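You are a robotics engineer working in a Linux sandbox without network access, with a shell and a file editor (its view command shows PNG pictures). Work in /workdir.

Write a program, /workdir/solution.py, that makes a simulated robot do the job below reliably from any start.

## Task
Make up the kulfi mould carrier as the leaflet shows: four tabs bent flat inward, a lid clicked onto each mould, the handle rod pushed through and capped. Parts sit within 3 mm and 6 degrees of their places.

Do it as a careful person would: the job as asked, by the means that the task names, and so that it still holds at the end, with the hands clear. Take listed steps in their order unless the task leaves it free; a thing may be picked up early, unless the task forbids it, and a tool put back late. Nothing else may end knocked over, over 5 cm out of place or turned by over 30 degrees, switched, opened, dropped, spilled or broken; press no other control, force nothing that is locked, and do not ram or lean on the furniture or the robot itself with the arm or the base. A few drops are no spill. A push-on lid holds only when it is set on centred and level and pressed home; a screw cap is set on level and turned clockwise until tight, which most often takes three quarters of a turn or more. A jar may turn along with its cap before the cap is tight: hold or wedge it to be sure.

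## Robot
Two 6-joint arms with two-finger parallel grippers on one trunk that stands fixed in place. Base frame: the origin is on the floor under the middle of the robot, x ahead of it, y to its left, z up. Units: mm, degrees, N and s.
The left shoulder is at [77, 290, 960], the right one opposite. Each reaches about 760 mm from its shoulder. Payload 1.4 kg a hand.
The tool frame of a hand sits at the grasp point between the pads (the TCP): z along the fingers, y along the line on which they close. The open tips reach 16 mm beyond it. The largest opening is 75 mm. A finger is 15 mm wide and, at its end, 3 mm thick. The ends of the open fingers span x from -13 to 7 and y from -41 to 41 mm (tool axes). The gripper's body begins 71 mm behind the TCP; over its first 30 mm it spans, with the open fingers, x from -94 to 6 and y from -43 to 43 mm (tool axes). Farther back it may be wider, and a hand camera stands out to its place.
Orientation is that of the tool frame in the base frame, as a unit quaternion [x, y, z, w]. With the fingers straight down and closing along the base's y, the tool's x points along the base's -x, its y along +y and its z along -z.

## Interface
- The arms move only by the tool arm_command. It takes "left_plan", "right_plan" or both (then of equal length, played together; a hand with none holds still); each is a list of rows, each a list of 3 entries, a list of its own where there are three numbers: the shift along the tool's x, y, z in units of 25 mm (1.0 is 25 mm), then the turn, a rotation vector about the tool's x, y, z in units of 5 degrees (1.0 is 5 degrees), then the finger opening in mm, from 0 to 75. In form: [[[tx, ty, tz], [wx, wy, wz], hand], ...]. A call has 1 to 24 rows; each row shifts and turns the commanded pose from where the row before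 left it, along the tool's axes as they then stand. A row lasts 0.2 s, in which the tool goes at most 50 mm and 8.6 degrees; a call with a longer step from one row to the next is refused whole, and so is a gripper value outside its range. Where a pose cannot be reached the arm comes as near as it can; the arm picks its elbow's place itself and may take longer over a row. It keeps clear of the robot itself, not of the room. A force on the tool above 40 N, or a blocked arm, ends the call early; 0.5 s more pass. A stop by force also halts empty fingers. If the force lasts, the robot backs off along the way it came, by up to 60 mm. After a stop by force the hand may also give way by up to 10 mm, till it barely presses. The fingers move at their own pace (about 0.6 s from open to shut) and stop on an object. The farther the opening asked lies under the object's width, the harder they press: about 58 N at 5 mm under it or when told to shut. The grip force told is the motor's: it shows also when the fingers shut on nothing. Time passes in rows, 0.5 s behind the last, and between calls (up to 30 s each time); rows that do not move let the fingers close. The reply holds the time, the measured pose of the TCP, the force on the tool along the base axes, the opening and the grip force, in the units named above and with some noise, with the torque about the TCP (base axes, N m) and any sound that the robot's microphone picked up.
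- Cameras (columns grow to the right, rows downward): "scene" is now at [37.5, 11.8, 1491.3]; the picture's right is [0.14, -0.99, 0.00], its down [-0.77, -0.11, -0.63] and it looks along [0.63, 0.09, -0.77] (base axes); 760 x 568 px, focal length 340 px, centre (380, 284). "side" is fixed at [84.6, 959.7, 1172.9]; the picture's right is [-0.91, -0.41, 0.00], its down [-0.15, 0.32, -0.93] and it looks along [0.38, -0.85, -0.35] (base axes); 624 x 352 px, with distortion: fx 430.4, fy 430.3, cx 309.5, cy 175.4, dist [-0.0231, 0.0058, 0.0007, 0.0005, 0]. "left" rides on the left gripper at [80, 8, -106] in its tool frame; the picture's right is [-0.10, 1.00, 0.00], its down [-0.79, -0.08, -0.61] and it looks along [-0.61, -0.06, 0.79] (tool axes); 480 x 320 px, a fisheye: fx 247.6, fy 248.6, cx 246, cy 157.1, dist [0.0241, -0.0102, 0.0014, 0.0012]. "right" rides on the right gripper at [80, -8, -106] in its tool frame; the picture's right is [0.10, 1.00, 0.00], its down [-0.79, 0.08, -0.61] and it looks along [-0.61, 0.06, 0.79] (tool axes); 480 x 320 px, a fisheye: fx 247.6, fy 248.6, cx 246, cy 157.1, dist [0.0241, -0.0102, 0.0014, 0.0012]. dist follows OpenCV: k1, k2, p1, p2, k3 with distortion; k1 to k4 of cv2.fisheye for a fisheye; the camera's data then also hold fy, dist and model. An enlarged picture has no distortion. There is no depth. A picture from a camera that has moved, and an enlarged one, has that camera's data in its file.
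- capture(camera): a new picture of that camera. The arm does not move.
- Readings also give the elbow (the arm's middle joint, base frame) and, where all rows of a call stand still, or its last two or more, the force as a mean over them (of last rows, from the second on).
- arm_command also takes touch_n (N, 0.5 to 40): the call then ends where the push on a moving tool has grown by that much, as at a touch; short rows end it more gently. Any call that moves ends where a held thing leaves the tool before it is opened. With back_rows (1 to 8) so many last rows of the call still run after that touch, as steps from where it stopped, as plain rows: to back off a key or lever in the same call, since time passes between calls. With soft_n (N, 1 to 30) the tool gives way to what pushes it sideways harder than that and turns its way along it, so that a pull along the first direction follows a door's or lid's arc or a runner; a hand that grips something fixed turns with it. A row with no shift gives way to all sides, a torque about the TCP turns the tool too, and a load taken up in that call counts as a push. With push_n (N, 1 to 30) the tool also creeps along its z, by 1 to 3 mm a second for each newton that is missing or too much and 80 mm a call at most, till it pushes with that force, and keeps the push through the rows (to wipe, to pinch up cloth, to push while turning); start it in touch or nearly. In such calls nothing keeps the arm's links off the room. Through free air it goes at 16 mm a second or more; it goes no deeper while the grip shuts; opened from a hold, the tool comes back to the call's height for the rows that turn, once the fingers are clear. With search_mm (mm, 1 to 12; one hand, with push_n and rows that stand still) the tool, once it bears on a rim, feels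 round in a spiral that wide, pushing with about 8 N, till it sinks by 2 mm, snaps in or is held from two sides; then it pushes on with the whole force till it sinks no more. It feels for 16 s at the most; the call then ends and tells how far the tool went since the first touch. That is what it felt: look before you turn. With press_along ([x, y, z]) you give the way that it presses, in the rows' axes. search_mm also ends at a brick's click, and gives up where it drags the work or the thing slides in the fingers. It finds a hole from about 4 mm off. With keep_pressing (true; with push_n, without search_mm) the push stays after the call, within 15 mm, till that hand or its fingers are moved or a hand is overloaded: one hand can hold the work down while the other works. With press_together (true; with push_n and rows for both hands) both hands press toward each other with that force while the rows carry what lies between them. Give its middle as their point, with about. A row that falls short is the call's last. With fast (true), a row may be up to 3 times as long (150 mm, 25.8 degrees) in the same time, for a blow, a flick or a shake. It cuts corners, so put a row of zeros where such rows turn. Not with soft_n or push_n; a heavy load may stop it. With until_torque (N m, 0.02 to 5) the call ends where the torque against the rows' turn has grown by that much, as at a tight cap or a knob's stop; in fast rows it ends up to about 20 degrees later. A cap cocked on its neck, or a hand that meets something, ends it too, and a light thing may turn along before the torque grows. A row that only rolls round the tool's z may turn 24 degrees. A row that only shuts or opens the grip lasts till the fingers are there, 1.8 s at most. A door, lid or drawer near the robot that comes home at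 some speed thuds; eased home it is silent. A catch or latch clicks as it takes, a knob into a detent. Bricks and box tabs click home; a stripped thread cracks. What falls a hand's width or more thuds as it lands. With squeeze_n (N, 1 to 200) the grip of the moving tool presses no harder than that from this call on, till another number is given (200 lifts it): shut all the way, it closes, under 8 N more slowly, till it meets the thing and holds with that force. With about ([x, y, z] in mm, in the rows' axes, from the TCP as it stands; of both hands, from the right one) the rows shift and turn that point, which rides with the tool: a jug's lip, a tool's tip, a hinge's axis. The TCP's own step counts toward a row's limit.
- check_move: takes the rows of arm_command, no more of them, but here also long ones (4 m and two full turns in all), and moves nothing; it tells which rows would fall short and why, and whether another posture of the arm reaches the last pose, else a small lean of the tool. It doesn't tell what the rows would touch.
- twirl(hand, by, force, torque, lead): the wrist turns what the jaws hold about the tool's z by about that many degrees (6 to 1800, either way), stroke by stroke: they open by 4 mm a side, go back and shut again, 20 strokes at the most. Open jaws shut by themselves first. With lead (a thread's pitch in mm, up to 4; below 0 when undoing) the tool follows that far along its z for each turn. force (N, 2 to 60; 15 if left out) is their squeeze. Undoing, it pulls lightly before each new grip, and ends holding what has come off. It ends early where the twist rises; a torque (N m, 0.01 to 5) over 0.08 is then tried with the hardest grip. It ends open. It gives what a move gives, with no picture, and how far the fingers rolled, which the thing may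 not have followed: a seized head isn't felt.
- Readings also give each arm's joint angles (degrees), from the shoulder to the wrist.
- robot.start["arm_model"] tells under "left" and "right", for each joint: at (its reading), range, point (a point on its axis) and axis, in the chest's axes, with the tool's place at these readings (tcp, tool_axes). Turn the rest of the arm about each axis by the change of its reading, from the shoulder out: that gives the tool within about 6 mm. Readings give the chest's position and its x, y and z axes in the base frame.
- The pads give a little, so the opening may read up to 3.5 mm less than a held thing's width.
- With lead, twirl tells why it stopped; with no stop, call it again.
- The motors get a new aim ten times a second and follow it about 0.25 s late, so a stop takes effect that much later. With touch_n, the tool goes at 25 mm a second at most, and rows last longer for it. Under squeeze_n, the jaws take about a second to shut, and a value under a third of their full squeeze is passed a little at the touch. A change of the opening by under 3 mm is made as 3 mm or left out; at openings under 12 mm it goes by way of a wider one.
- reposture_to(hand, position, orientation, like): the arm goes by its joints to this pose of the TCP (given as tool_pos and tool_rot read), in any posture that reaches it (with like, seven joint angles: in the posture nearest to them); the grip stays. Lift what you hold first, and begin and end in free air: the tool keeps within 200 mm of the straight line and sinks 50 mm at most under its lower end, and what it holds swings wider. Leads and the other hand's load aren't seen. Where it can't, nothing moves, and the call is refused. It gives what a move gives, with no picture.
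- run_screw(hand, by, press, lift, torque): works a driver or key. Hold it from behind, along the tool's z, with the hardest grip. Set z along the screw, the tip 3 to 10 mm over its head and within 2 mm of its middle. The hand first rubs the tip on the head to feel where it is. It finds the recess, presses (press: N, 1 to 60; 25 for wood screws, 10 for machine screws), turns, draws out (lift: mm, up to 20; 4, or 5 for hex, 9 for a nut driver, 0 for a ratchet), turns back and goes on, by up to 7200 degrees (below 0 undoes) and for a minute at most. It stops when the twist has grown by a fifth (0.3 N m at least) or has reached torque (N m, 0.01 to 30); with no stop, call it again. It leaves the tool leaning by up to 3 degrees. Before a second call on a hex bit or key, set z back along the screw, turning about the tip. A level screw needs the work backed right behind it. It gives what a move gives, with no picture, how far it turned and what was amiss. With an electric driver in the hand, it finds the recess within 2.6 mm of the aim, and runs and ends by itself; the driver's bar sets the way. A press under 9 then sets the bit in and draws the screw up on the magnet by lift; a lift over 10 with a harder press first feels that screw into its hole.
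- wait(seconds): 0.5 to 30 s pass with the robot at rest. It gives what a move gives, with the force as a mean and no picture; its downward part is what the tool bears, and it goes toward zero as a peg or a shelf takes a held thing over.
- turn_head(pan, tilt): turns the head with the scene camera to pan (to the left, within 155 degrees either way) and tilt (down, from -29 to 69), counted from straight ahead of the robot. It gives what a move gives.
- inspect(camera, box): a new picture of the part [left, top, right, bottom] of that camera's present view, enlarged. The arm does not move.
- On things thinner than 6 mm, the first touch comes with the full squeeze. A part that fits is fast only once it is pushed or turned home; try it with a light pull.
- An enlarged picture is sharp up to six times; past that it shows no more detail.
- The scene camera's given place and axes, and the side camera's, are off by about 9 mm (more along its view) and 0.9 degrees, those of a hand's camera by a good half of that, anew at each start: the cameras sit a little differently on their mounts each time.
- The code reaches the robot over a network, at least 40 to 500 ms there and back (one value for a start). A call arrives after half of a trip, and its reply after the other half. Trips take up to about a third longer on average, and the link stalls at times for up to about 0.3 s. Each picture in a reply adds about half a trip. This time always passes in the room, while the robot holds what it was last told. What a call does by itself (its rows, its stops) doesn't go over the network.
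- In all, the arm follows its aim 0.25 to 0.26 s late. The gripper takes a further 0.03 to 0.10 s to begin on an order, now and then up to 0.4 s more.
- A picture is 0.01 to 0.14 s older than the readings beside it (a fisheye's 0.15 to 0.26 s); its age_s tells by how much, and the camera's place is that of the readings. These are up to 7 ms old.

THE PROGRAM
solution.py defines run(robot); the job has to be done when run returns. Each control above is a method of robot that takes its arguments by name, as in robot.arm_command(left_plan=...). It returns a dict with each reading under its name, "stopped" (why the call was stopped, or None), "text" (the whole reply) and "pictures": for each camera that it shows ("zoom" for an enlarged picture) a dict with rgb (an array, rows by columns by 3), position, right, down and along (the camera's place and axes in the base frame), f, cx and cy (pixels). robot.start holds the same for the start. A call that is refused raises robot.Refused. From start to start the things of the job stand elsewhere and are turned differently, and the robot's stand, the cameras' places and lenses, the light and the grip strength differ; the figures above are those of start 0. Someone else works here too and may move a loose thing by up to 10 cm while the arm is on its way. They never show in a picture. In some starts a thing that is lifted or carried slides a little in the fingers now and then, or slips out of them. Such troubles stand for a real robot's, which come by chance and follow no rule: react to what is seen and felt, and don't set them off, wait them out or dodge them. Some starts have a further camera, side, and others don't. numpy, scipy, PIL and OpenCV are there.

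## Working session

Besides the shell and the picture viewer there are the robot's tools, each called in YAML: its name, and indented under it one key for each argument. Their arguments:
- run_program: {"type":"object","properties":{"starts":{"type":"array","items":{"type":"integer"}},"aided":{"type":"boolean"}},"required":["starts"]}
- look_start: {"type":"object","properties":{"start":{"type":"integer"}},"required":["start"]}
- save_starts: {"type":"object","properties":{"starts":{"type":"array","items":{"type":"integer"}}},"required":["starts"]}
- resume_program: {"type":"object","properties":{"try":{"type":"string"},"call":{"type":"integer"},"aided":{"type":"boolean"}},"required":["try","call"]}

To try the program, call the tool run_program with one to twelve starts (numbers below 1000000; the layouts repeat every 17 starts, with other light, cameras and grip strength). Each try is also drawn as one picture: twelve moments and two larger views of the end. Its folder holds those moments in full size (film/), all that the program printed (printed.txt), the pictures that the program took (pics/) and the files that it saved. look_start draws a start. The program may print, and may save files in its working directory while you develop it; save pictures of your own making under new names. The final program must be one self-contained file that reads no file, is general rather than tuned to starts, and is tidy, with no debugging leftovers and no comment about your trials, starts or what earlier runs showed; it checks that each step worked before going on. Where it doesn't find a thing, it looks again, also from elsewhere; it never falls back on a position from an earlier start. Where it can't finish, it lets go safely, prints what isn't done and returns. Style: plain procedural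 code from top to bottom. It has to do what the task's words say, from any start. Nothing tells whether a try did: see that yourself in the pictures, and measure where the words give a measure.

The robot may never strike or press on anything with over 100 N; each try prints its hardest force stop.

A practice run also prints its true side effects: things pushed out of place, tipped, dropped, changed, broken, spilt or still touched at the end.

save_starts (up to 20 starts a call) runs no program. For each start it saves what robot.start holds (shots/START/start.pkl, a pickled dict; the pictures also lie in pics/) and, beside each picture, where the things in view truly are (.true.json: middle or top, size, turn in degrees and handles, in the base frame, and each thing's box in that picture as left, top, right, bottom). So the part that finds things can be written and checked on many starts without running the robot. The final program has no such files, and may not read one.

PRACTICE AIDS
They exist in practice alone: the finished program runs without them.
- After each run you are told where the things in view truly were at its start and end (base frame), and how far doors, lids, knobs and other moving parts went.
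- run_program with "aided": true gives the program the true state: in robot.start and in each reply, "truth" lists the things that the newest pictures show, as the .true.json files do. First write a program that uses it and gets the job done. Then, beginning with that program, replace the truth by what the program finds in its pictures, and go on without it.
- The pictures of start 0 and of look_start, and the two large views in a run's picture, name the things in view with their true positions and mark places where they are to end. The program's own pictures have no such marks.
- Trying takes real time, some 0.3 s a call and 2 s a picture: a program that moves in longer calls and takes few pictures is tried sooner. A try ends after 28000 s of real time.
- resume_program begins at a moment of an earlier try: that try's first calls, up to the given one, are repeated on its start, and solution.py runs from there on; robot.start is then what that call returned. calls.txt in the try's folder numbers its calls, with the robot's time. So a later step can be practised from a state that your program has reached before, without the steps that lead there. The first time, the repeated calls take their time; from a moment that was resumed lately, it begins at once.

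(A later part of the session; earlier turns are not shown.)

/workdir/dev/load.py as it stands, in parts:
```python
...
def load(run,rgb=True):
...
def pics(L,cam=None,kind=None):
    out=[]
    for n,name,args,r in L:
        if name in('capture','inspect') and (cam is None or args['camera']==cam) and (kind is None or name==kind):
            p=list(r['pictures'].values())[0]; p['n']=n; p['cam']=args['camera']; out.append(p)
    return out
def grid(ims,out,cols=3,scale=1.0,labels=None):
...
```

```bash
cd /workdir && cat dev/logw.py dev/load.py dev/exp4.py dev/fit0.py dev/ba.py
```

```text
import pickle as _pickle


class Logged:
    def __init__(self, robot):
        self.robot, self.start, self.Refused, self.n = robot, robot.start, robot.Refused, 0
        self.file = open("log.pkl", "wb")
        self.note("start", {}, robot.start)

    def note(self, name, args, r):
        lean = dict(r)
        lean["pictures"] = {c: {k: v for k, v in p.items() if k != "rgb"} for c, p in r.get("pictures", {}).items()}
        _pickle.dump((self.n, name, args, lean), self.file)
        self.file.flush()

    def __getattr__(self, name):
        def call(**args):
            self.n += 1
            r = getattr(self.robot, name)(**args)
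            self.note(name, args, r)
            return r
        return call
import pickle,glob,os,numpy as np
from PIL import Image
np.set_printoptions(precision=2,suppress=True,linewidth=170)
def load(run,rgb=True):
    if not os.path.isdir(run): run='/workdir/runs/'+run
    L=[]
    with open(run+'/log.pkl','rb') as f:
        while True:
            try: L.append(pickle.load(f))
            except EOFError: break
    files=sorted(glob.glob(run+'/pics/*.png'),key=lambda f:int(os.path.basename(f).split('_')[0]))
    start=[f for f in files if os.path.basename(f).startswith('000_')]
    files=[f for f in files if f not in start]
    k=0
    for n,name,args,r in L:
        for c,p in r.get('pictures',{}).items():
            if name=='start':
                f=run+f'/pics/000_{c}.png'
                if not os.path.exists(f): continue
            else:
                if k>=len(files): continue
                f=files[k];k+=1
            p['file']=f
            if rgb: p['rgb']=np.array(Image.open(f).convert('RGB'))
    return L
def pics(L,cam=None,kind=None):
    out=[]
    for n,name,args,r in L:
        if name in('capture','inspect') and (cam is None or args['camera']==cam) and (kind is None or name==kind):
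            p=list(r['pictures'].values())[0]; p['n']=n; p['cam']=args['camera']; out.append(p)
    return out
def grid(ims,out,cols=3,scale=1.0,labels=None):
    import cv2
    ims=[cv2.resize(np.ascontiguousarray(i),None,fx=scale,fy=scale,interpolation=cv2.INTER_AREA) if scale!=1 else i.copy() for i in ims]
    h=max(i.shape[0] for i in ims);w=max(i.shape[1] for i in ims)
    M=np.zeros((h*((len(ims)+cols-1)//cols),w*cols,3),np.uint8)
    for k,i in enumerate(ims):
        if i.ndim==2: i=np.dstack([i]*3)
        i=np.ascontiguousarray(i)
        if labels: cv2.putText(i,str(labels[k]),(4,14),0,0.45,(255,255,0),1)
        M[k//cols*h:k//cols*h+i.shape[0],k%cols*w:k%cols*w+i.shape[1]]=i
    Image.fromarray(M).save(out)
def rows_to(side,A,B,grip):
    qa,qb=joints_for(side,A),joints_for(side,B)
    d,a=gap(A,B); n=max(2,int(np.ceil(max(d/25,a/4.5))))
    t=np.linspace(0,1,n+1); t=0.6*t+0.4*(t*t*(3-2*t))
    P=[link_frames(side,qa+x*(qb-qa))[-1] for x in t]
    rows=[]
    for a,b in zip(P,P[1:]):
        D=inv(a)@b
        rows.append([list(D[:3,3]/25),list(turn_vector(D[:3,:3])/5),grip])
    return rows
def run(robot):
    robot=Logged(robot)
    aim={s:read_pose(robot.start,s) for s in SIDES}
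    def go(side,T,grip=75):
        rows=rows_to(side,aim[side],T,grip)+[[[0,0,0],[0,0,0],grip]]*1
        for i in range(0,len(rows),24):
            r=robot.arm_command(**{side+'_plan':rows[i:i+24]})
        aim[side]=T
        if [k for k in r if 'reach' in k]: print(robot.n,[r[k] for k in r if 'reach' in k])
        return r
    park={s:frame(hand_axes(72*k,12),[160,610*k,1000]) for s,k in SIDES.items()}
    for s in SIDES: go(s,park[s])
    robot.turn_head(pan=10,tilt=55)
    S=robot.capture(camera='scene')['pictures']['scene']; C=inv(camera_pose(S))
    for y0,y1 in ((-470,-20),(-110,340),(280,730)):
        uv=to_pixels(S,apply(C,[(x,y,z) for x,z in((310,760),(740,850)) for y in (y0,y1)]))
        lo,hi=np.maximum(uv.min(0),0),np.minimum(uv.max(0),[759,567])
        robot.inspect(camera='scene',box=[int(lo[0]),int(lo[1]),int(hi[0]),int(hi[1])])
    for s,views in (('left',[(0,5,0,(420,330,945)),(-25,10,50,(430,150,935)),(-10,25,0,(480,330,960)),(-20,5,-60,(420,230,940))]),
                    ('right',[(0,5,0,(400,-200,935)),(30,10,-45,(410,-50,935)),(35,25,0,(440,20,950)),(20,5,50,(420,-120,935))])):
        for k,(az,tilt,roll,p) in enumerate(views):
            go(s,frame(hand_axes(az,tilt,roll),p)); robot.capture(camera=s)
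            if k==0: robot.inspect(camera=s,box=[150,90,340,250])
        go(s,park[s])
from base import *
def stroke(corners, step=3.0, closed=False, trim=1.0):
    corners = np.asarray(corners, float)
    P, D = [], []
    for a, b in zip(corners, np.roll(corners, -1, 0) if closed else corners[1:]):
        t = np.linspace(min(trim, n / 2), max(n - trim, n / 2), max(1, int(round(n0(n) / step))))
        P.append(a + np.outer(t, (b - a) / n)); D.append(np.tile((b - a) / n, (len(t), 1)))
    return np.hstack([np.vstack(P), np.vstack(D)])
def n0(n): return n
def seg(a,b,k,trim=0.08):
    a,b=np.array(a,float),np.array(b,float)
    t=np.linspace(trim,1-trim,k) if k>1 else np.array([.5])
    return np.hstack([a+np.outer(t,b-a),np.tile(unit(b-a),(k,1))])
def ring(c,r,k=24,u=(1,0,0),v=(0,1,0)):
    a=np.arange(k)*2*np.pi/k; u=np.array(u,float);v=np.array(v,float)
    return np.hstack([np.array(c)+r*(np.outer(np.cos(a),u)+np.outer(np.sin(a),v)),np.outer(-np.sin(a),u)+np.outer(np.cos(a),v)])
def prep(pic):
    if 'lin' not in pic:
        pic['lin']=cv2.GaussianBlur(np.log(pic['rgb'].astype(np.float32)+25),(0,0),0.7)
    return pic['lin']
def handmask(pic):
    if 'mask' not in pic:
        g=cv2.GaussianBlur(pic['rgb'].max(2),(0,0),1)
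        m=(g<62).astype(np.uint8)
        m=cv2.morphologyEx(m,cv2.MORPH_OPEN,np.ones((3,3),np.uint8))
        n,lab=cv2.connectedComponents(m)
        keep=np.unique(lab[-3,:]);keep=keep[keep>0]
        m=np.isin(lab,keep).astype(np.uint8)
        pic['mask']=cv2.dilate(m,np.ones((9,9),np.uint8))>0
    return pic['mask']
def proj(pic,C,M):
    Ci=inv(C)
    uv=to_pixels(pic,apply(Ci,M[:,:3])); t=to_pixels(pic,apply(Ci,M[:,:3]+0.5*M[:,3:6]))-uv
    t=unit(t)
    return uv,np.stack([-t[:,1],t[:,0]],1)
def response(pic,uv,n,reach):
    img=prep(pic); s=np.arange(-reach-1.5,reach+1.51,0.5); t=np.stack([n[:,1],-n[:,0]],1)
    acc=0
    for k in (-1.5,0,1.5):
        Q=(uv[:,None]+k*t[:,None]+s[None,:,None]*n[:,None]).astype(np.float32)
        acc=acc+cv2.remap(img,Q[...,0],Q[...,1],cv2.INTER_LINEAR,borderMode=cv2.BORDER_REPLICATE)/3
    g=acc[:,2:]-acc[:,:-2]
    m=g.mean(2,keepdims=True)
    return s[1:-1],np.sqrt(m[...,0]**2+6*((g-m)**2).sum(2))
def edges(pic,uv,n,reach):
    s,g=response(pic,uv,n,reach)
    c=g[:,1:-1];peak=(c>=g[:,:-2])&(c>g[:,2:])
    score=np.where(peak,c/(c+0.05)*np.exp(-0.5*(s[1:-1]/(0.7*reach))**2),0)
    k=score.argmax(1)+1;i=np.arange(len(k))
    a,b,d=g[i,k-1],g[i,k],g[i,k+1]
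    off=s[k]+0.25*(a-d)/np.minimum(a-2*b+d,-1e-6)
    h,w=pic['rgb'].shape[:2]
    ok=(uv[:,0]>3)&(uv[:,0]<w-4)&(uv[:,1]>3)&(uv[:,1]<h-4)&(score.max(1)>0)&(b>0.015)
    if pic.get('cam') in SIDES:
        m=handmask(pic); ok&=~m[np.clip(uv[:,1].astype(int),0,h-1),np.clip(uv[:,0].astype(int),0,w-1)]
    return np.where(ok,off,0),ok*b/(b+0.04)
def shift_search(pic,uv,n,R):
    img=prep(pic); gx=cv2.Sobel(img,-1,1,0)/8;gy=cv2.Sobel(img,-1,0,1)/8
    h,w=img.shape[:2]
    if pic.get('cam') in SIDES: m=handmask(pic); gx[m]=0;gy[m]=0
    gx=cv2.GaussianBlur(gx,(0,0),1.0);gy=cv2.GaussianBlur(gy,(0,0),1.0)
    gx=np.pad(gx,((R,R),(R,R),(0,0)));gy=np.pad(gy,((R,R),(R,R),(0,0)))
    S=np.zeros((2*R+1,2*R+1))
    for (u,v),(a,b) in zip(np.round(uv).astype(int),n):
        if 0<=u<w and 0<=v<h:
            g=np.linalg.norm(a*gx[v:v+2*R+1,u:u+2*R+1]+b*gy[v:v+2*R+1,u:u+2*R+1],axis=2)
            S+=g/(g+0.06)
    j,i=np.unravel_index(S.argmax(),S.shape)
    return np.array([i-R,j-R]),S.max()
def delta(x,c=np.zeros(3)):
    R=turn(x[3:6]); return frame(R,x[:3]+c-R@c)
def draw(pic,C,M,col=(255,0,255),up=1,img=None):
    img=cv2.resize(pic['rgb'],None,fx=up,fy=up,interpolation=cv2.INTER_CUBIC) if img is None else img
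    uv,n=proj(pic,C,M)
    for u,v in (uv+0.5)*up-0.5:
        if 0<=u<img.shape[1]-1 and 0<=v<img.shape[0]-1: img[int(round(v)),int(round(u))]=col
    return img
def hidden(P,eye,quads):
    out=np.zeros(len(P),bool)
    for o,a,b in quads:
        n=unit(np.cross(a,b)); den=(eye-P)@n; t=((o-P)@n)/np.where(abs(den)<1e-9,1e-9,den)
        X=P+t[:,None]*(eye-P)-o; u=X@a/(a@a); v=X@b/(b@b)
        out|=(t>0)&(t<1)&(abs((o-P)@n)>1.2)&(u>-0.01)&(u<1.01)&(v>-0.01)&(v<1.01)
    return out
import sys; sys.path.insert(0,'/workdir/dev')
from load import *
from fit0 import *
from scipy.optimize import least_squares
D0=dict(pl=112,pw=63,hx=58.4,hy=33.3,hr=18.5,sx=100.8,sy=42.3,sw=1.9,sl=8.3,ew=12.7,eh=96,ez=84.3,er=4.5,ex=111.7,
        al=100.5,aw=60.8,ah=53,sh=18,ty=42.2,tw=7,th=69,tc=3)
def plate(d):
    M=[]
    for s in (-1,1):
        M+=[seg((-d['pl'],s*d['pw'],0),(d['pl'],s*d['pw'],0),30,0.02)]
        for t in (-1,1):
            M+=[seg((s*d['pl'],t*15,0),(s*d['pl'],t*d['pw'],0),8)]
            for e in (-1,1):
                M+=[seg((s*d['sx']+e*d['sw'],t*d['sy']-d['sl'],0),(s*d['sx']+e*d['sw'],t*d['sy']+d['sl'],0),4,0.2)]
                M+=[seg((s*d['sx']-d['sw'],t*d['sy']+e*d['sl'],0),(s*d['sx']+d['sw'],t*d['sy']+e*d['sl'],0),1)]
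            M+=[seg((s*d['ex'],t*d['ew'],0),(s*d['ex'],t*d['ew'],d['eh']),14)]
        M+=[seg((s*d['ex'],-d['ew'],d['eh']),(s*d['ex'],d['ew'],d['eh']),5,0.15)]
        M+=[ring((s*d['ex'],0,d['ez']),d['er'],12,(0,1,0),(0,0,1))]
        for i in (-1,0,1): M+=[ring((i*d['hx'],s*d['hy'],0),d['hr'])]
    return np.vstack(M)
def pan(d):
    M=[]
    for s in (-1,1):
        M+=[seg((-d['al'],s*d['aw'],d['sh']),(d['al'],s*d['aw'],d['sh']),30,0.02)]
        x=s*d['al']
        M+=[seg((-d['al'],s*d['aw'],0.3),(d['al'],s*d['aw'],0.3),15,0.02),seg((x,-d['aw'],0.3),(x,d['aw'],0.3),10)]
        M+=[seg((x,-33,d['ah']),(x,33,d['ah']),10)]
        for t in (-1,1):
            M+=[seg((x,t*49,d['ah']),(x,t*d['aw'],d['ah']),3,0.2),seg((x,t*d['aw'],d['sh']),(x,t*d['aw'],d['ah']),5,0.15)]
            y=t*d['ty']
            for e in (-1,1):
                M+=[seg((x,y+e*d['tw'],d['ah']),(x,y+e*d['tw'],d['th']-d['tc']),3,0.2),seg((x,y+e*d['tw'],d['th']-d['tc']),(x,y+e*(d['tw']-d['tc']),d['th']),1)]
            M+=[seg((x,y-d['tw']+d['tc'],d['th']),(x,y+d['tw']-d['tc'],d['th']),2,0.3)]
    return np.vstack(M)
def world(d,TP,TA):
    a,b=plate(d),pan(d)
    f=lambda T,M:np.hstack([apply(T,M[:,:3]),M[:,3:]@T[:3,:3].T])
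    return np.vstack([f(TP,a),f(TA,b)])
def vis(M,C,d,TP,TA):
    Q=[]
    A=lambda T,o,a,b:(apply(T,o),T[:3,:3]@np.array(a,float),T[:3,:3]@np.array(b,float))
    for s in(-1,1):
        Q+=[A(TA,(s*d['al'],-d['aw'],0),(0,2*d['aw'],0),(0,0,d['ah'])),A(TA,(-d['al'],s*d['aw'],0),(2*d['al'],0,0),(0,0,d['sh'])),A(TP,(s*112,-13,0),(0,26,0),(0,0,96))]
    return ~hidden(M[:,:3],C[:3,3],Q)
def solve_view(pic,C,M,c,search=25,reaches=(8,5,3,2,2)):
    uv,n=proj(pic,C,M)
    if search:
        d,_=shift_search(pic,uv,n,search); tgt=uv+d
        h,w=pic['rgb'].shape[:2]; ok=(uv[:,0]>0)&(uv[:,0]<w)&(uv[:,1]>0)&(uv[:,1]<h)
        x=least_squares(lambda x:np.r_[((proj(pic,C@delta(x),M)[0]-tgt)[ok]).ravel()/8,x/[3,3,3,3,3,3]*3],np.zeros(6)).x
        C=C@delta(x)
    for reach in reaches:
        for it in range(2):
            uv,n=proj(pic,C,M);off,w=edges(pic,uv,n,reach)
            f=lambda x:np.r_[w*(((proj(pic,C@delta(x),M)[0]-uv)*n).sum(1)-off),x/5]
            C=C@delta(least_squares(f,np.zeros(6),loss='cauchy',f_scale=reach/4,max_nfev=6).x)
    uv,n=proj(pic,C,M);off,w=edges(pic,uv,n,2)
    return C,((abs(off)<0.7)&(w>0)).sum(),(w>0).sum()
if __name__=='__main__':
    TP=frame(turn([0,0,-80]),[533,449,777]);TA=frame(turn([0,0,-85]),[515,152,760])
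    M=world(D0,TP,TA)
    V=[]
    for run in ('003_start17','003_start0'):
        L=load(run)
        Z=pics(L,'scene','inspect')
        for p in [Z[i] for i in (5,6,7)]+[pics(L,'left','capture')[i] for i in (0,1,10,12,13)]+pics(L,'left','inspect')[:1]:
            C,a,b=solve_view(p,camera_pose(p),M[vis(M,camera_pose(p),D0,TP,TA)],None,search=45 if 'model' not in p else 30); V.append([p,C]); print(p['n'],a,b)
    L=load('003_start0')
    import json
    for k in (13,14):
        p={a:(np.array(b) if isinstance(b,list) else b) for a,b in json.load(open(f'/workdir/runs/002_start0/pics/0{k}_zoom.json')).items()}
        p['rgb']=np.array(Image.open(f'/workdir/runs/002_start0/pics/0{k}_zoom.png').convert('RGB'));p['n']=k
        C,a,b=solve_view(p,camera_pose(p),M[vis(M,camera_pose(p),D0,TP,TA)],None,search=45); V.append([p,C]); print(p['n'],a,b)
    keys=[k for k in D0 if k not in('pl',)]
    d=dict(D0)
    for reach in (4,3,2.5,2,2):
        M=world(d,TP,TA);obs=[]
        for p,C in V:
            uv,n=proj(p,C,M);off,w=edges(p,uv,n,reach);w=w*vis(M,C,d,TP,TA);obs.append((uv,n,off,w))
        def unpack(x):
            dd=dict(d);dd.update({k:d[k]+x[i] for i,k in enumerate(keys)})
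            return dd,TP@delta(np.r_[x[len(keys):len(keys)+3],0,0,x[len(keys)+3]])
        def f(x):
            dd,T=unpack(x);M=world(dd,T,TA);o=len(keys)+4
            return np.concatenate([w*(((proj(p,C@delta(x[o+6*i:o+6*i+6]),M)[0]-uv)*n).sum(1)-off) for i,((p,C),(uv,n,off,w)) in enumerate(zip(V,obs))]+[x/5])
        x=least_squares(f,np.zeros(len(keys)+4+6*len(V)),loss='cauchy',f_scale=0.5,max_nfev=8).x
        d,TP=unpack(x);o=len(keys)+4
        for i,v in enumerate(V): v[1]=v[1]@delta(x[o+6*i:o+6*i+6])
        print({k:round(float(v),2) for k,v in d.items()})
    print(TP[:3,3],turn_vector(TP[:3,:3]))
    M=world(d,TP,TA)
    pickle.dump((d,TP,TA),open('/workdir/dev/dims.pkl','wb'))
    grid([draw(p,C,M[vis(M,C,d,TP,TA)],up=2)[:700,:1000] for p,C in [V[i] for i in (-1,)]],'/workdir/dev/a.png',1)
```

```bash
cd /workdir && cat > dev/v1.py <<'E'
import sys; sys.path.insert(0,'/workdir/dev')
from load import *
L=load('005_start2')
Z=pics(L,'scene')
grid([p['rgb'] for p in Z],'/workdir/dev/a.png',2)
print(L[0][3]['truth'][0])
for t in L[0][3]['truth']: print({k:v for k,v in t.items() if k!='box'})
E
python dev/v1.py
```

```text
{'name': 'carrier pan', 'centre': [471.0, 180.0, 786.0], 'size': [202.0, 122.0, 53.0], 'yaw': 14.0, 'tilt': 0, 'foot_top_z': [760.0, 813.0]}
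{'name': 'carrier pan', 'centre': [471.0, 180.0, 786.0], 'size': [202.0, 122.0, 53.0], 'yaw': 14.0, 'tilt': 0, 'foot_top_z': [760.0, 813.0]}
{'name': 'hole plate', 'centre': [549.0, 458.0, 819.0], 'size': [224.0, 124.0, 97.0], 'yaw': 92.0, 'tilt': 6, 'foot_top_z': [760.0, 879.0]}
{'name': 'kulfi mould', 'centre': [485.0, -185.0, 803.0], 'size': [40.0, 40.0, 87.0], 'yaw': -106.0, 'tilt': 0, 'foot_top_z': [760.0, 847.0]}
{'name': 'kulfi mould', 'centre': [672.0, -184.0, 803.0], 'size': [40.0, 40.0, 87.0], 'yaw': 81.0, 'tilt': 0, 'foot_top_z': [760.0, 847.0]}
{'name': 'kulfi mould', 'centre': [692.0, 63.0, 803.0], 'size': [40.0, 40.0, 87.0], 'yaw': 163.0, 'tilt': 0, 'foot_top_z': [760.0, 847.0]}
{'name': 'kulfi mould', 'centre': [578.0, -197.0, 803.0], 'size': [40.0, 40.0, 87.0], 'yaw': -16.0, 'tilt': 0, 'foot_top_z': [760.0, 847.0]}
{'name': 'kulfi mould', 'centre': [691.0, -9.0, 803.0], 'size': [40.0, 40.0, 87.0], 'yaw': -145.0, 'tilt': 0, 'foot_top_z': [760.0, 847.0]}
{'name': 'kulfi mould', 'centre': [553.0, -87.0, 809.0], 'size': [40.0, 40.0, 87.0], 'yaw': -90.0, 'tilt': 0, 'foot_top_z': [766.0, 853.0]}
{'name': 'handle rod', 'centre': [414.0, 539.0, 780.0], 'size': [20.0, 20.0, 254.0], 'yaw': 178.0, 'tilt': 90, 'foot_top_z': [768.0, 791.0]}
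{'name': 'mould lid', 'centre': [461.0, 306.0, 766.0], 'size': [46.0, 46.0, 12.0], 'yaw': -91.0, 'tilt': 0, 'foot_top_z': [760.0, 772.0]}
{'name': 'mould lid', 'centre': [481.0, -28.0, 766.0], 'size': [46.0, 46.0, 12.0], 'yaw': -6.0, 'tilt': 0, 'foot_top_z': [760.0, 772.0]}
{'name': 'mould lid', 'centre': [348.0, -23.0, 766.0], 'size': [46.0, 46.0, 12.0], 'yaw': -126.0, 'tilt': 0, 'foot_top_z': [760.0, 772.0]}
{'name': 'mould lid', 'centre': [376.0, 51.0, 766.0], 'size': [46.0, 46.0, 12.0], 'yaw': -10.0, 'tilt': 0, 'foot_top_z': [760.0, 772.0]}
{'name': 'mould lid', 'centre': [387.0, -185.0, 766.0], 'size': [46.0, 46.0, 12.0], 'yaw': -59.0, 'tilt': 0, 'foot_top_z': [760.0, 772.0]}
{'name': 'mould lid', 'centre': [399.0, -102.0, 766.0], 'size': [46.0, 46.0, 12.0], 'yaw': -87.0, 'tilt': 0, 'foot_top_z': [760.0, 772.0]}
{'name': 'rod cap', 'centre': [480.0, 538.0, 768.0], 'size': [20.0, 20.0, 16.0], 'yaw': 12.0, 'tilt': 0, 'foot_top_z': [760.0, 776.0]}
```

View /workdir/dev/a.png

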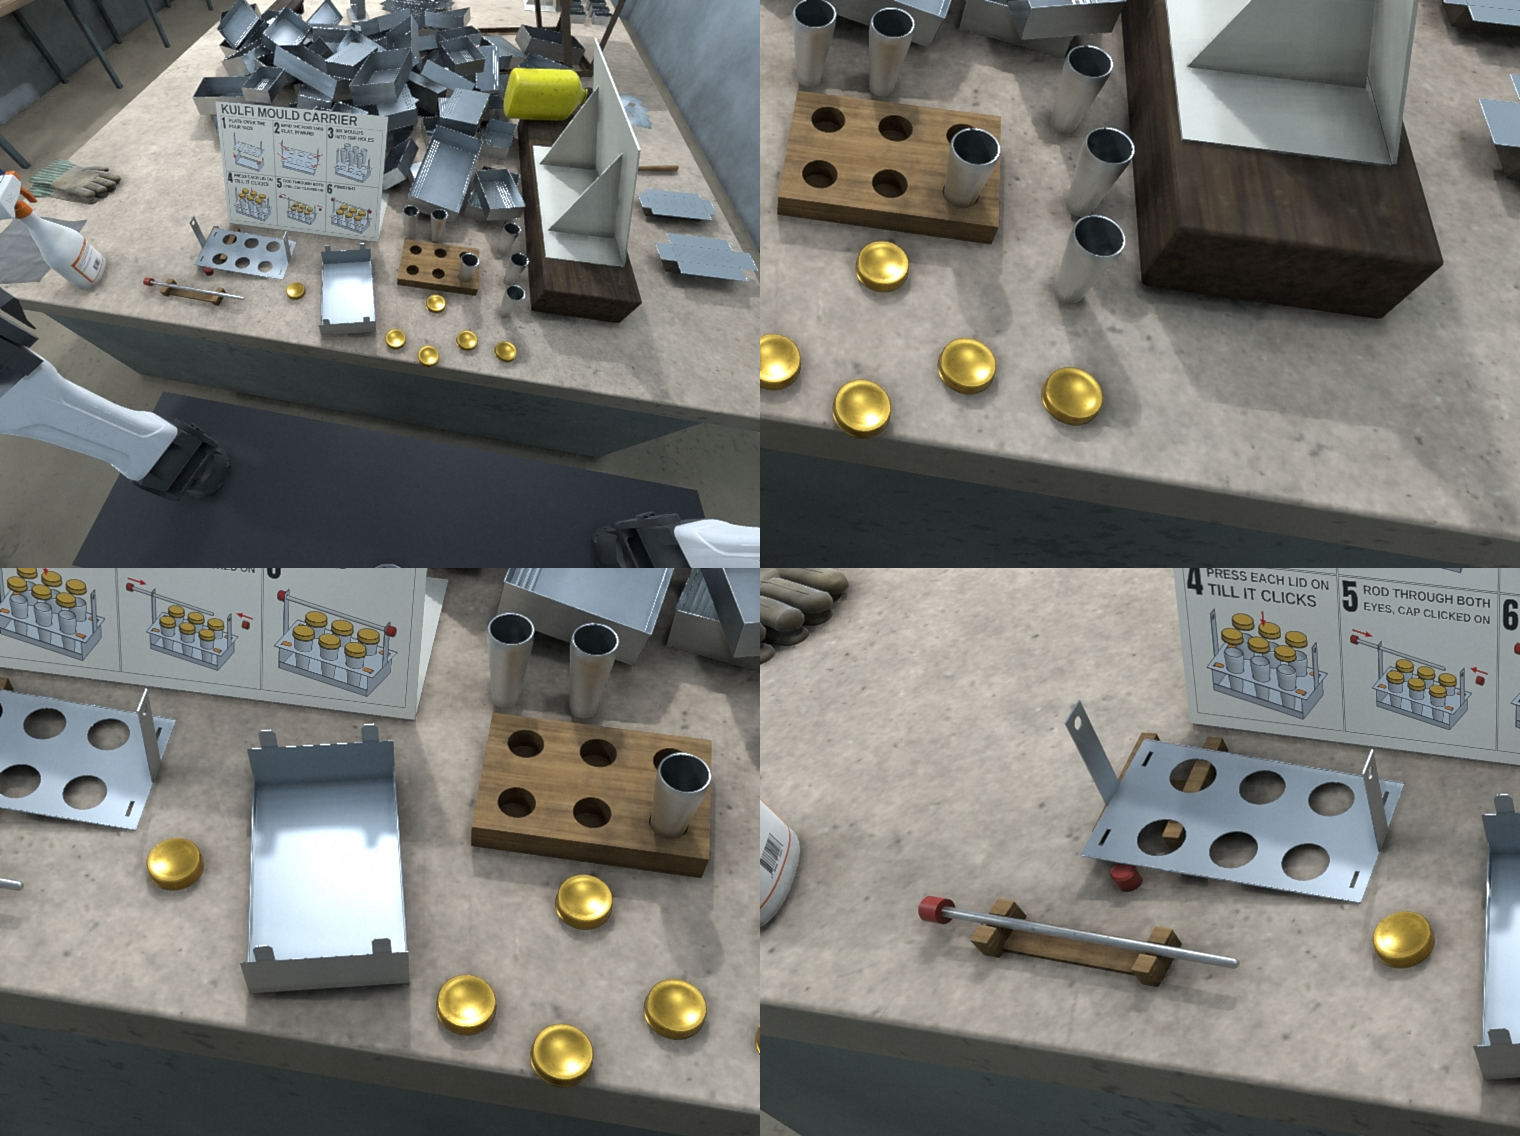

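```bash
cd /workdir && cat > dev/v1.py <<'E'
import sys; sys.path.insert(0,'/workdir/dev')
from load import *
for name,ks in (('a',(1,3,4,5)),('b',(6,9,10,13)),('c',(14,15,16))):
    ims=[];lab=[]
    for k in ks:
        L=load(f'005_start{k}')
        Z=pics(L,'scene','inspect')
        ims+=[p['rgb'] for p in Z[::-1]];lab+=[k]*3
    grid(ims,f'/workdir/dev/{name}.png',3,0.7,lab)
E
python dev/v1.py
```

```text
(no output)
```

View /workdir/dev/a.png

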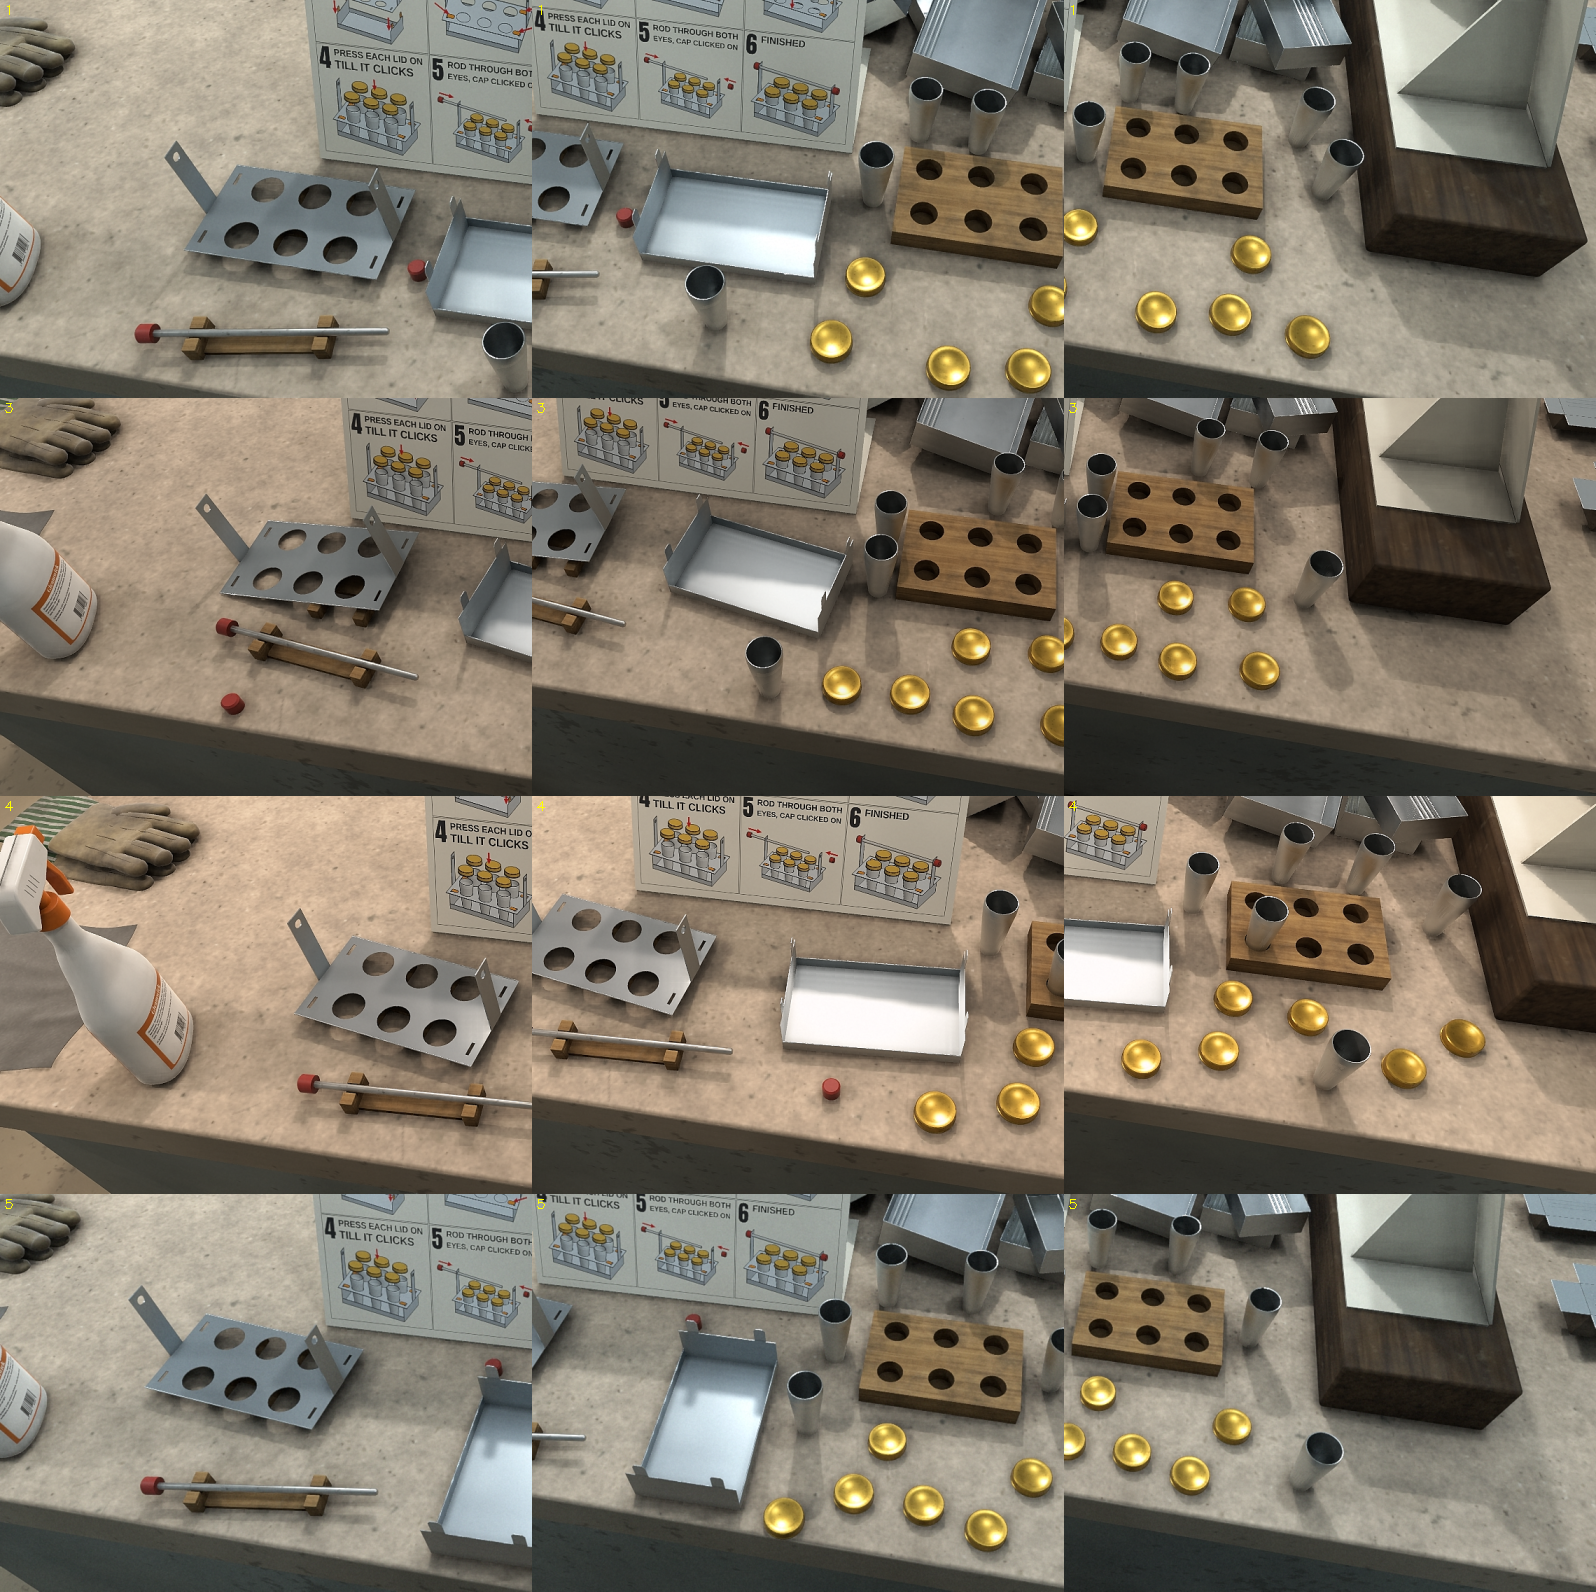

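View /workdir/dev/b.png

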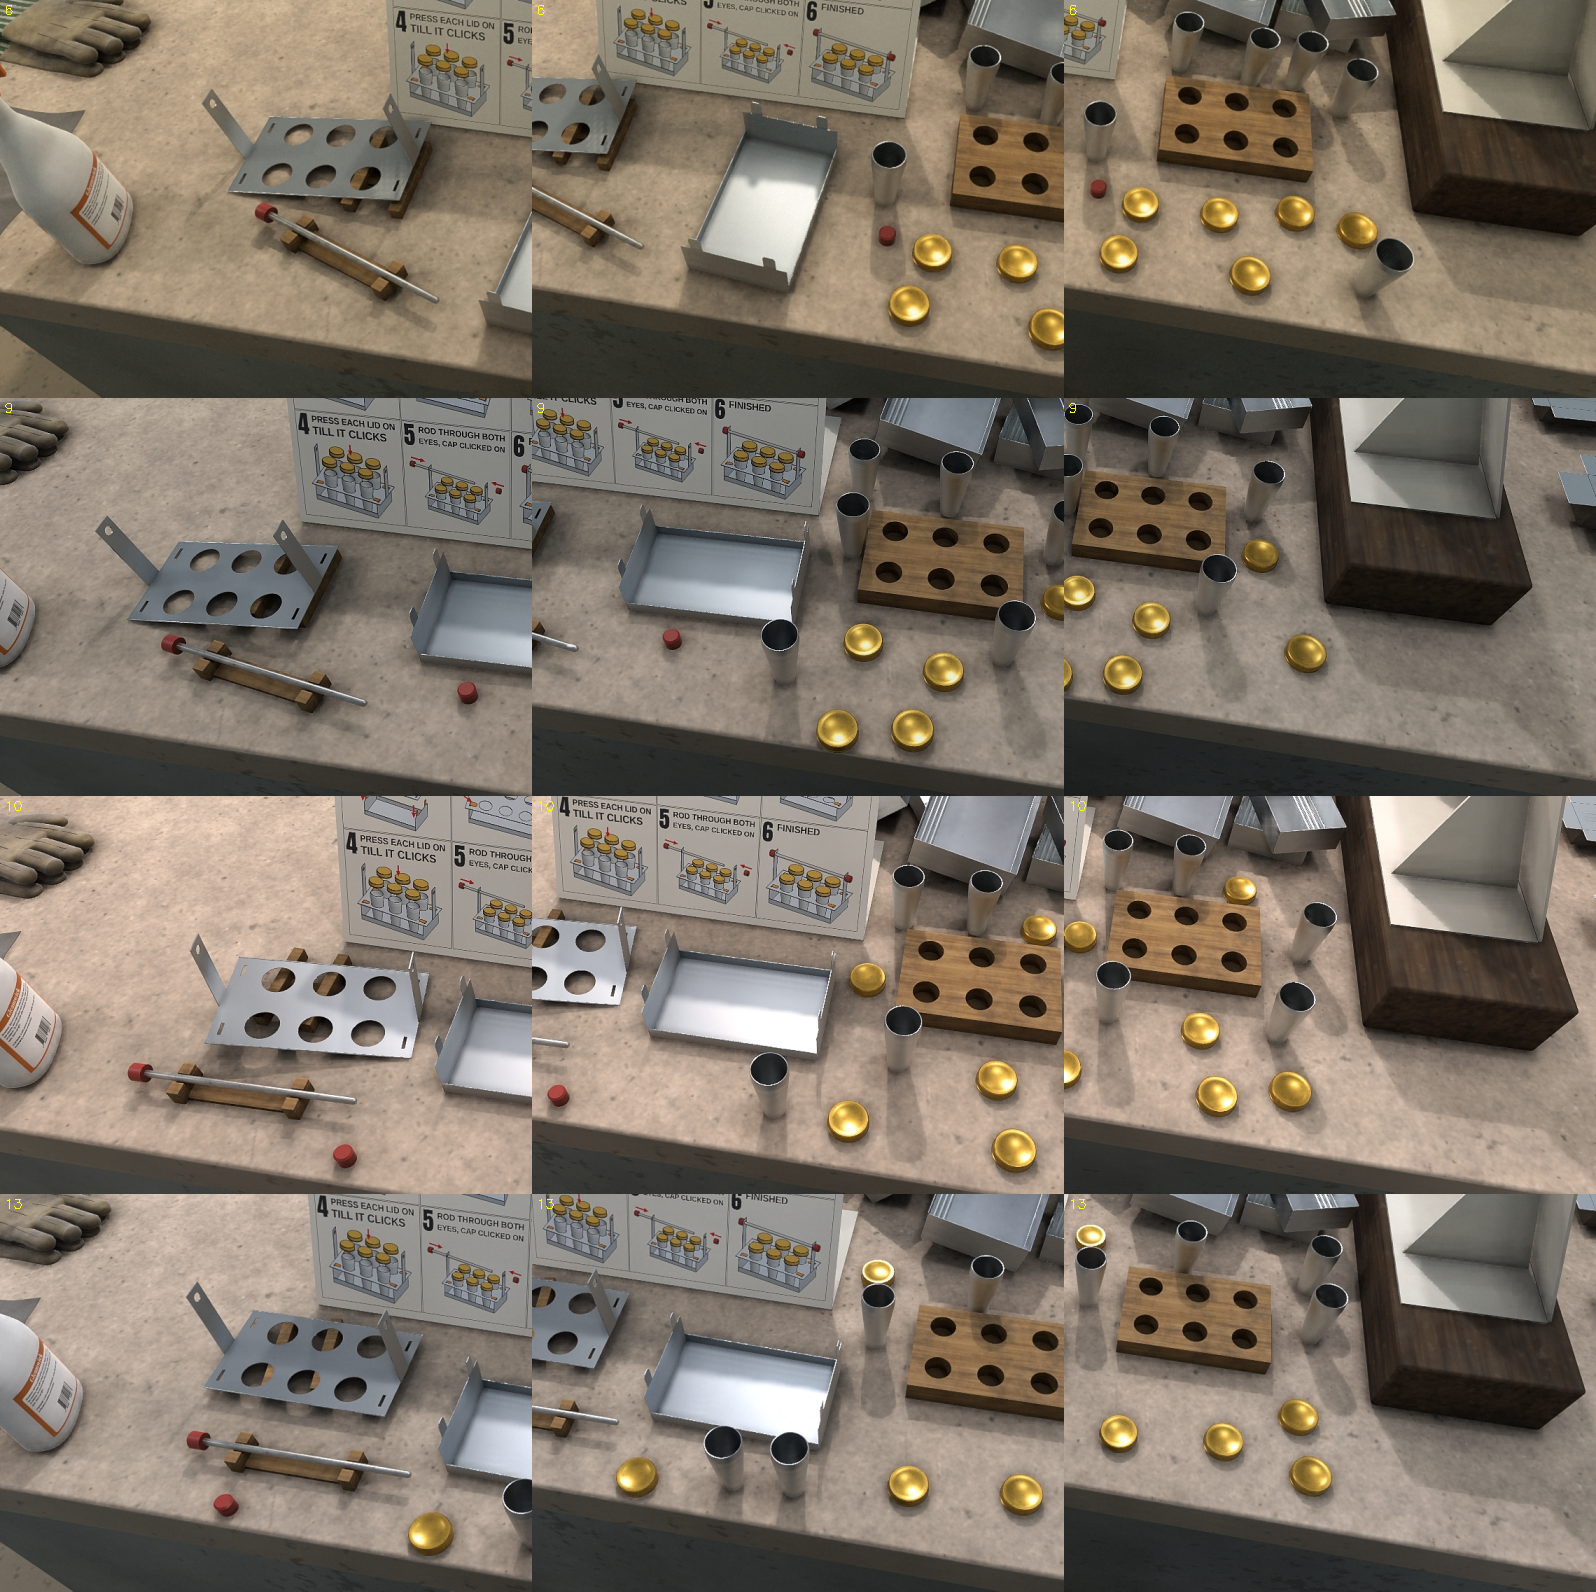

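View /workdir/dev/c.png

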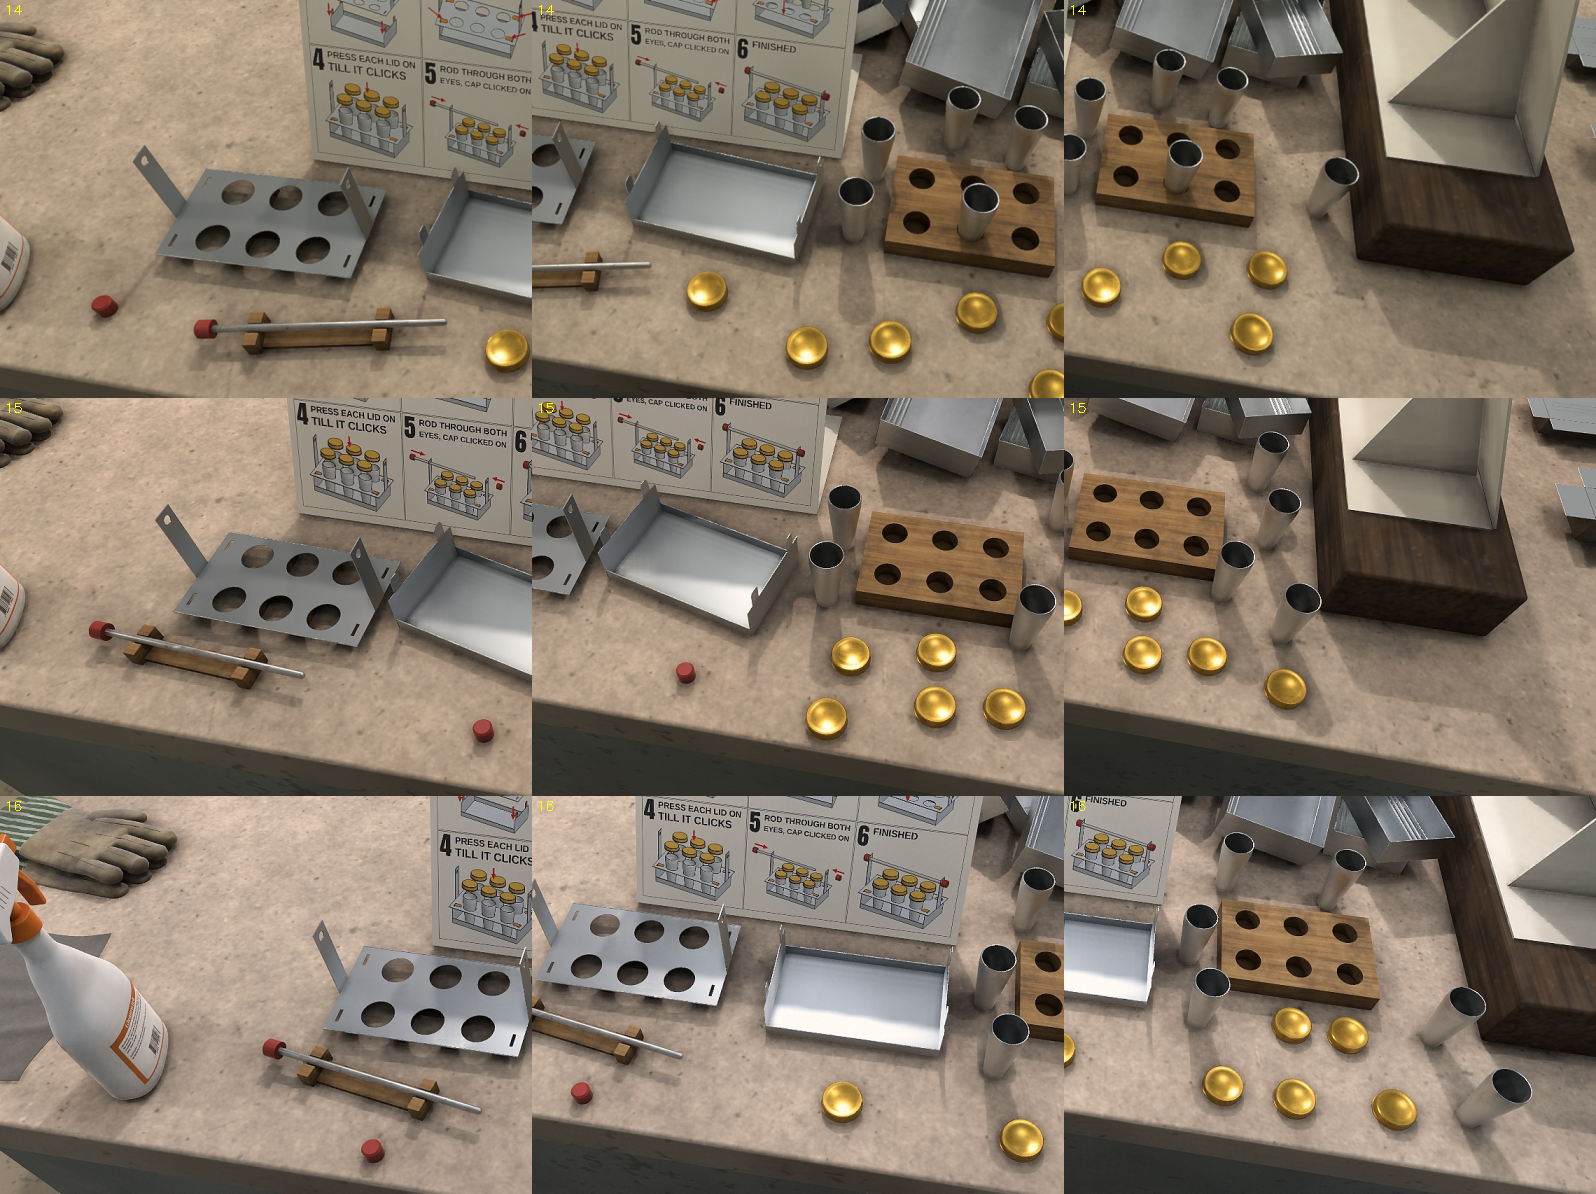

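```bash
cd /workdir && cat > dev/v1.py <<'E'
import sys; sys.path.insert(0,'/workdir/dev')
from load import *
import cv2
L=load('005_start3')
ims=[p['rgb'] for s in ('left','right') for p in pics(L,s,'capture')]
grid(ims,'/workdir/dev/a.png',4,0.8)
L=load('003_start8')
grid([p['rgb'] for p in pics(L,'scene','inspect')][:12],'/workdir/dev/b.png',4,0.4,range(12))
E
python dev/v1.py; ls runs/002_start0/pics | head -40 | tr '\n' ' '
```

```text
000_left.json 000_left.png 000_right.json 000_right.png 000_scene.json 000_scene.png 000_side.json 000_side.png 002_scene.json 002_scene.png 003_zoom.json 003_zoom.png 004_zoom.json 004_zoom.png 005_zoom.json 005_zoom.png 006_zoom.json 006_zoom.png 007_zoom.json 007_zoom.png 008_zoom.json 008_zoom.png 009_zoom.json 009_zoom.png 010_zoom.json 010_zoom.png 011_zoom.json 011_zoom.png 012_zoom.json 012_zoom.png 013_zoom.json 013_zoom.png 014_zoom.json 014_zoom.png 015_zoom.json 015_zoom.png 
```

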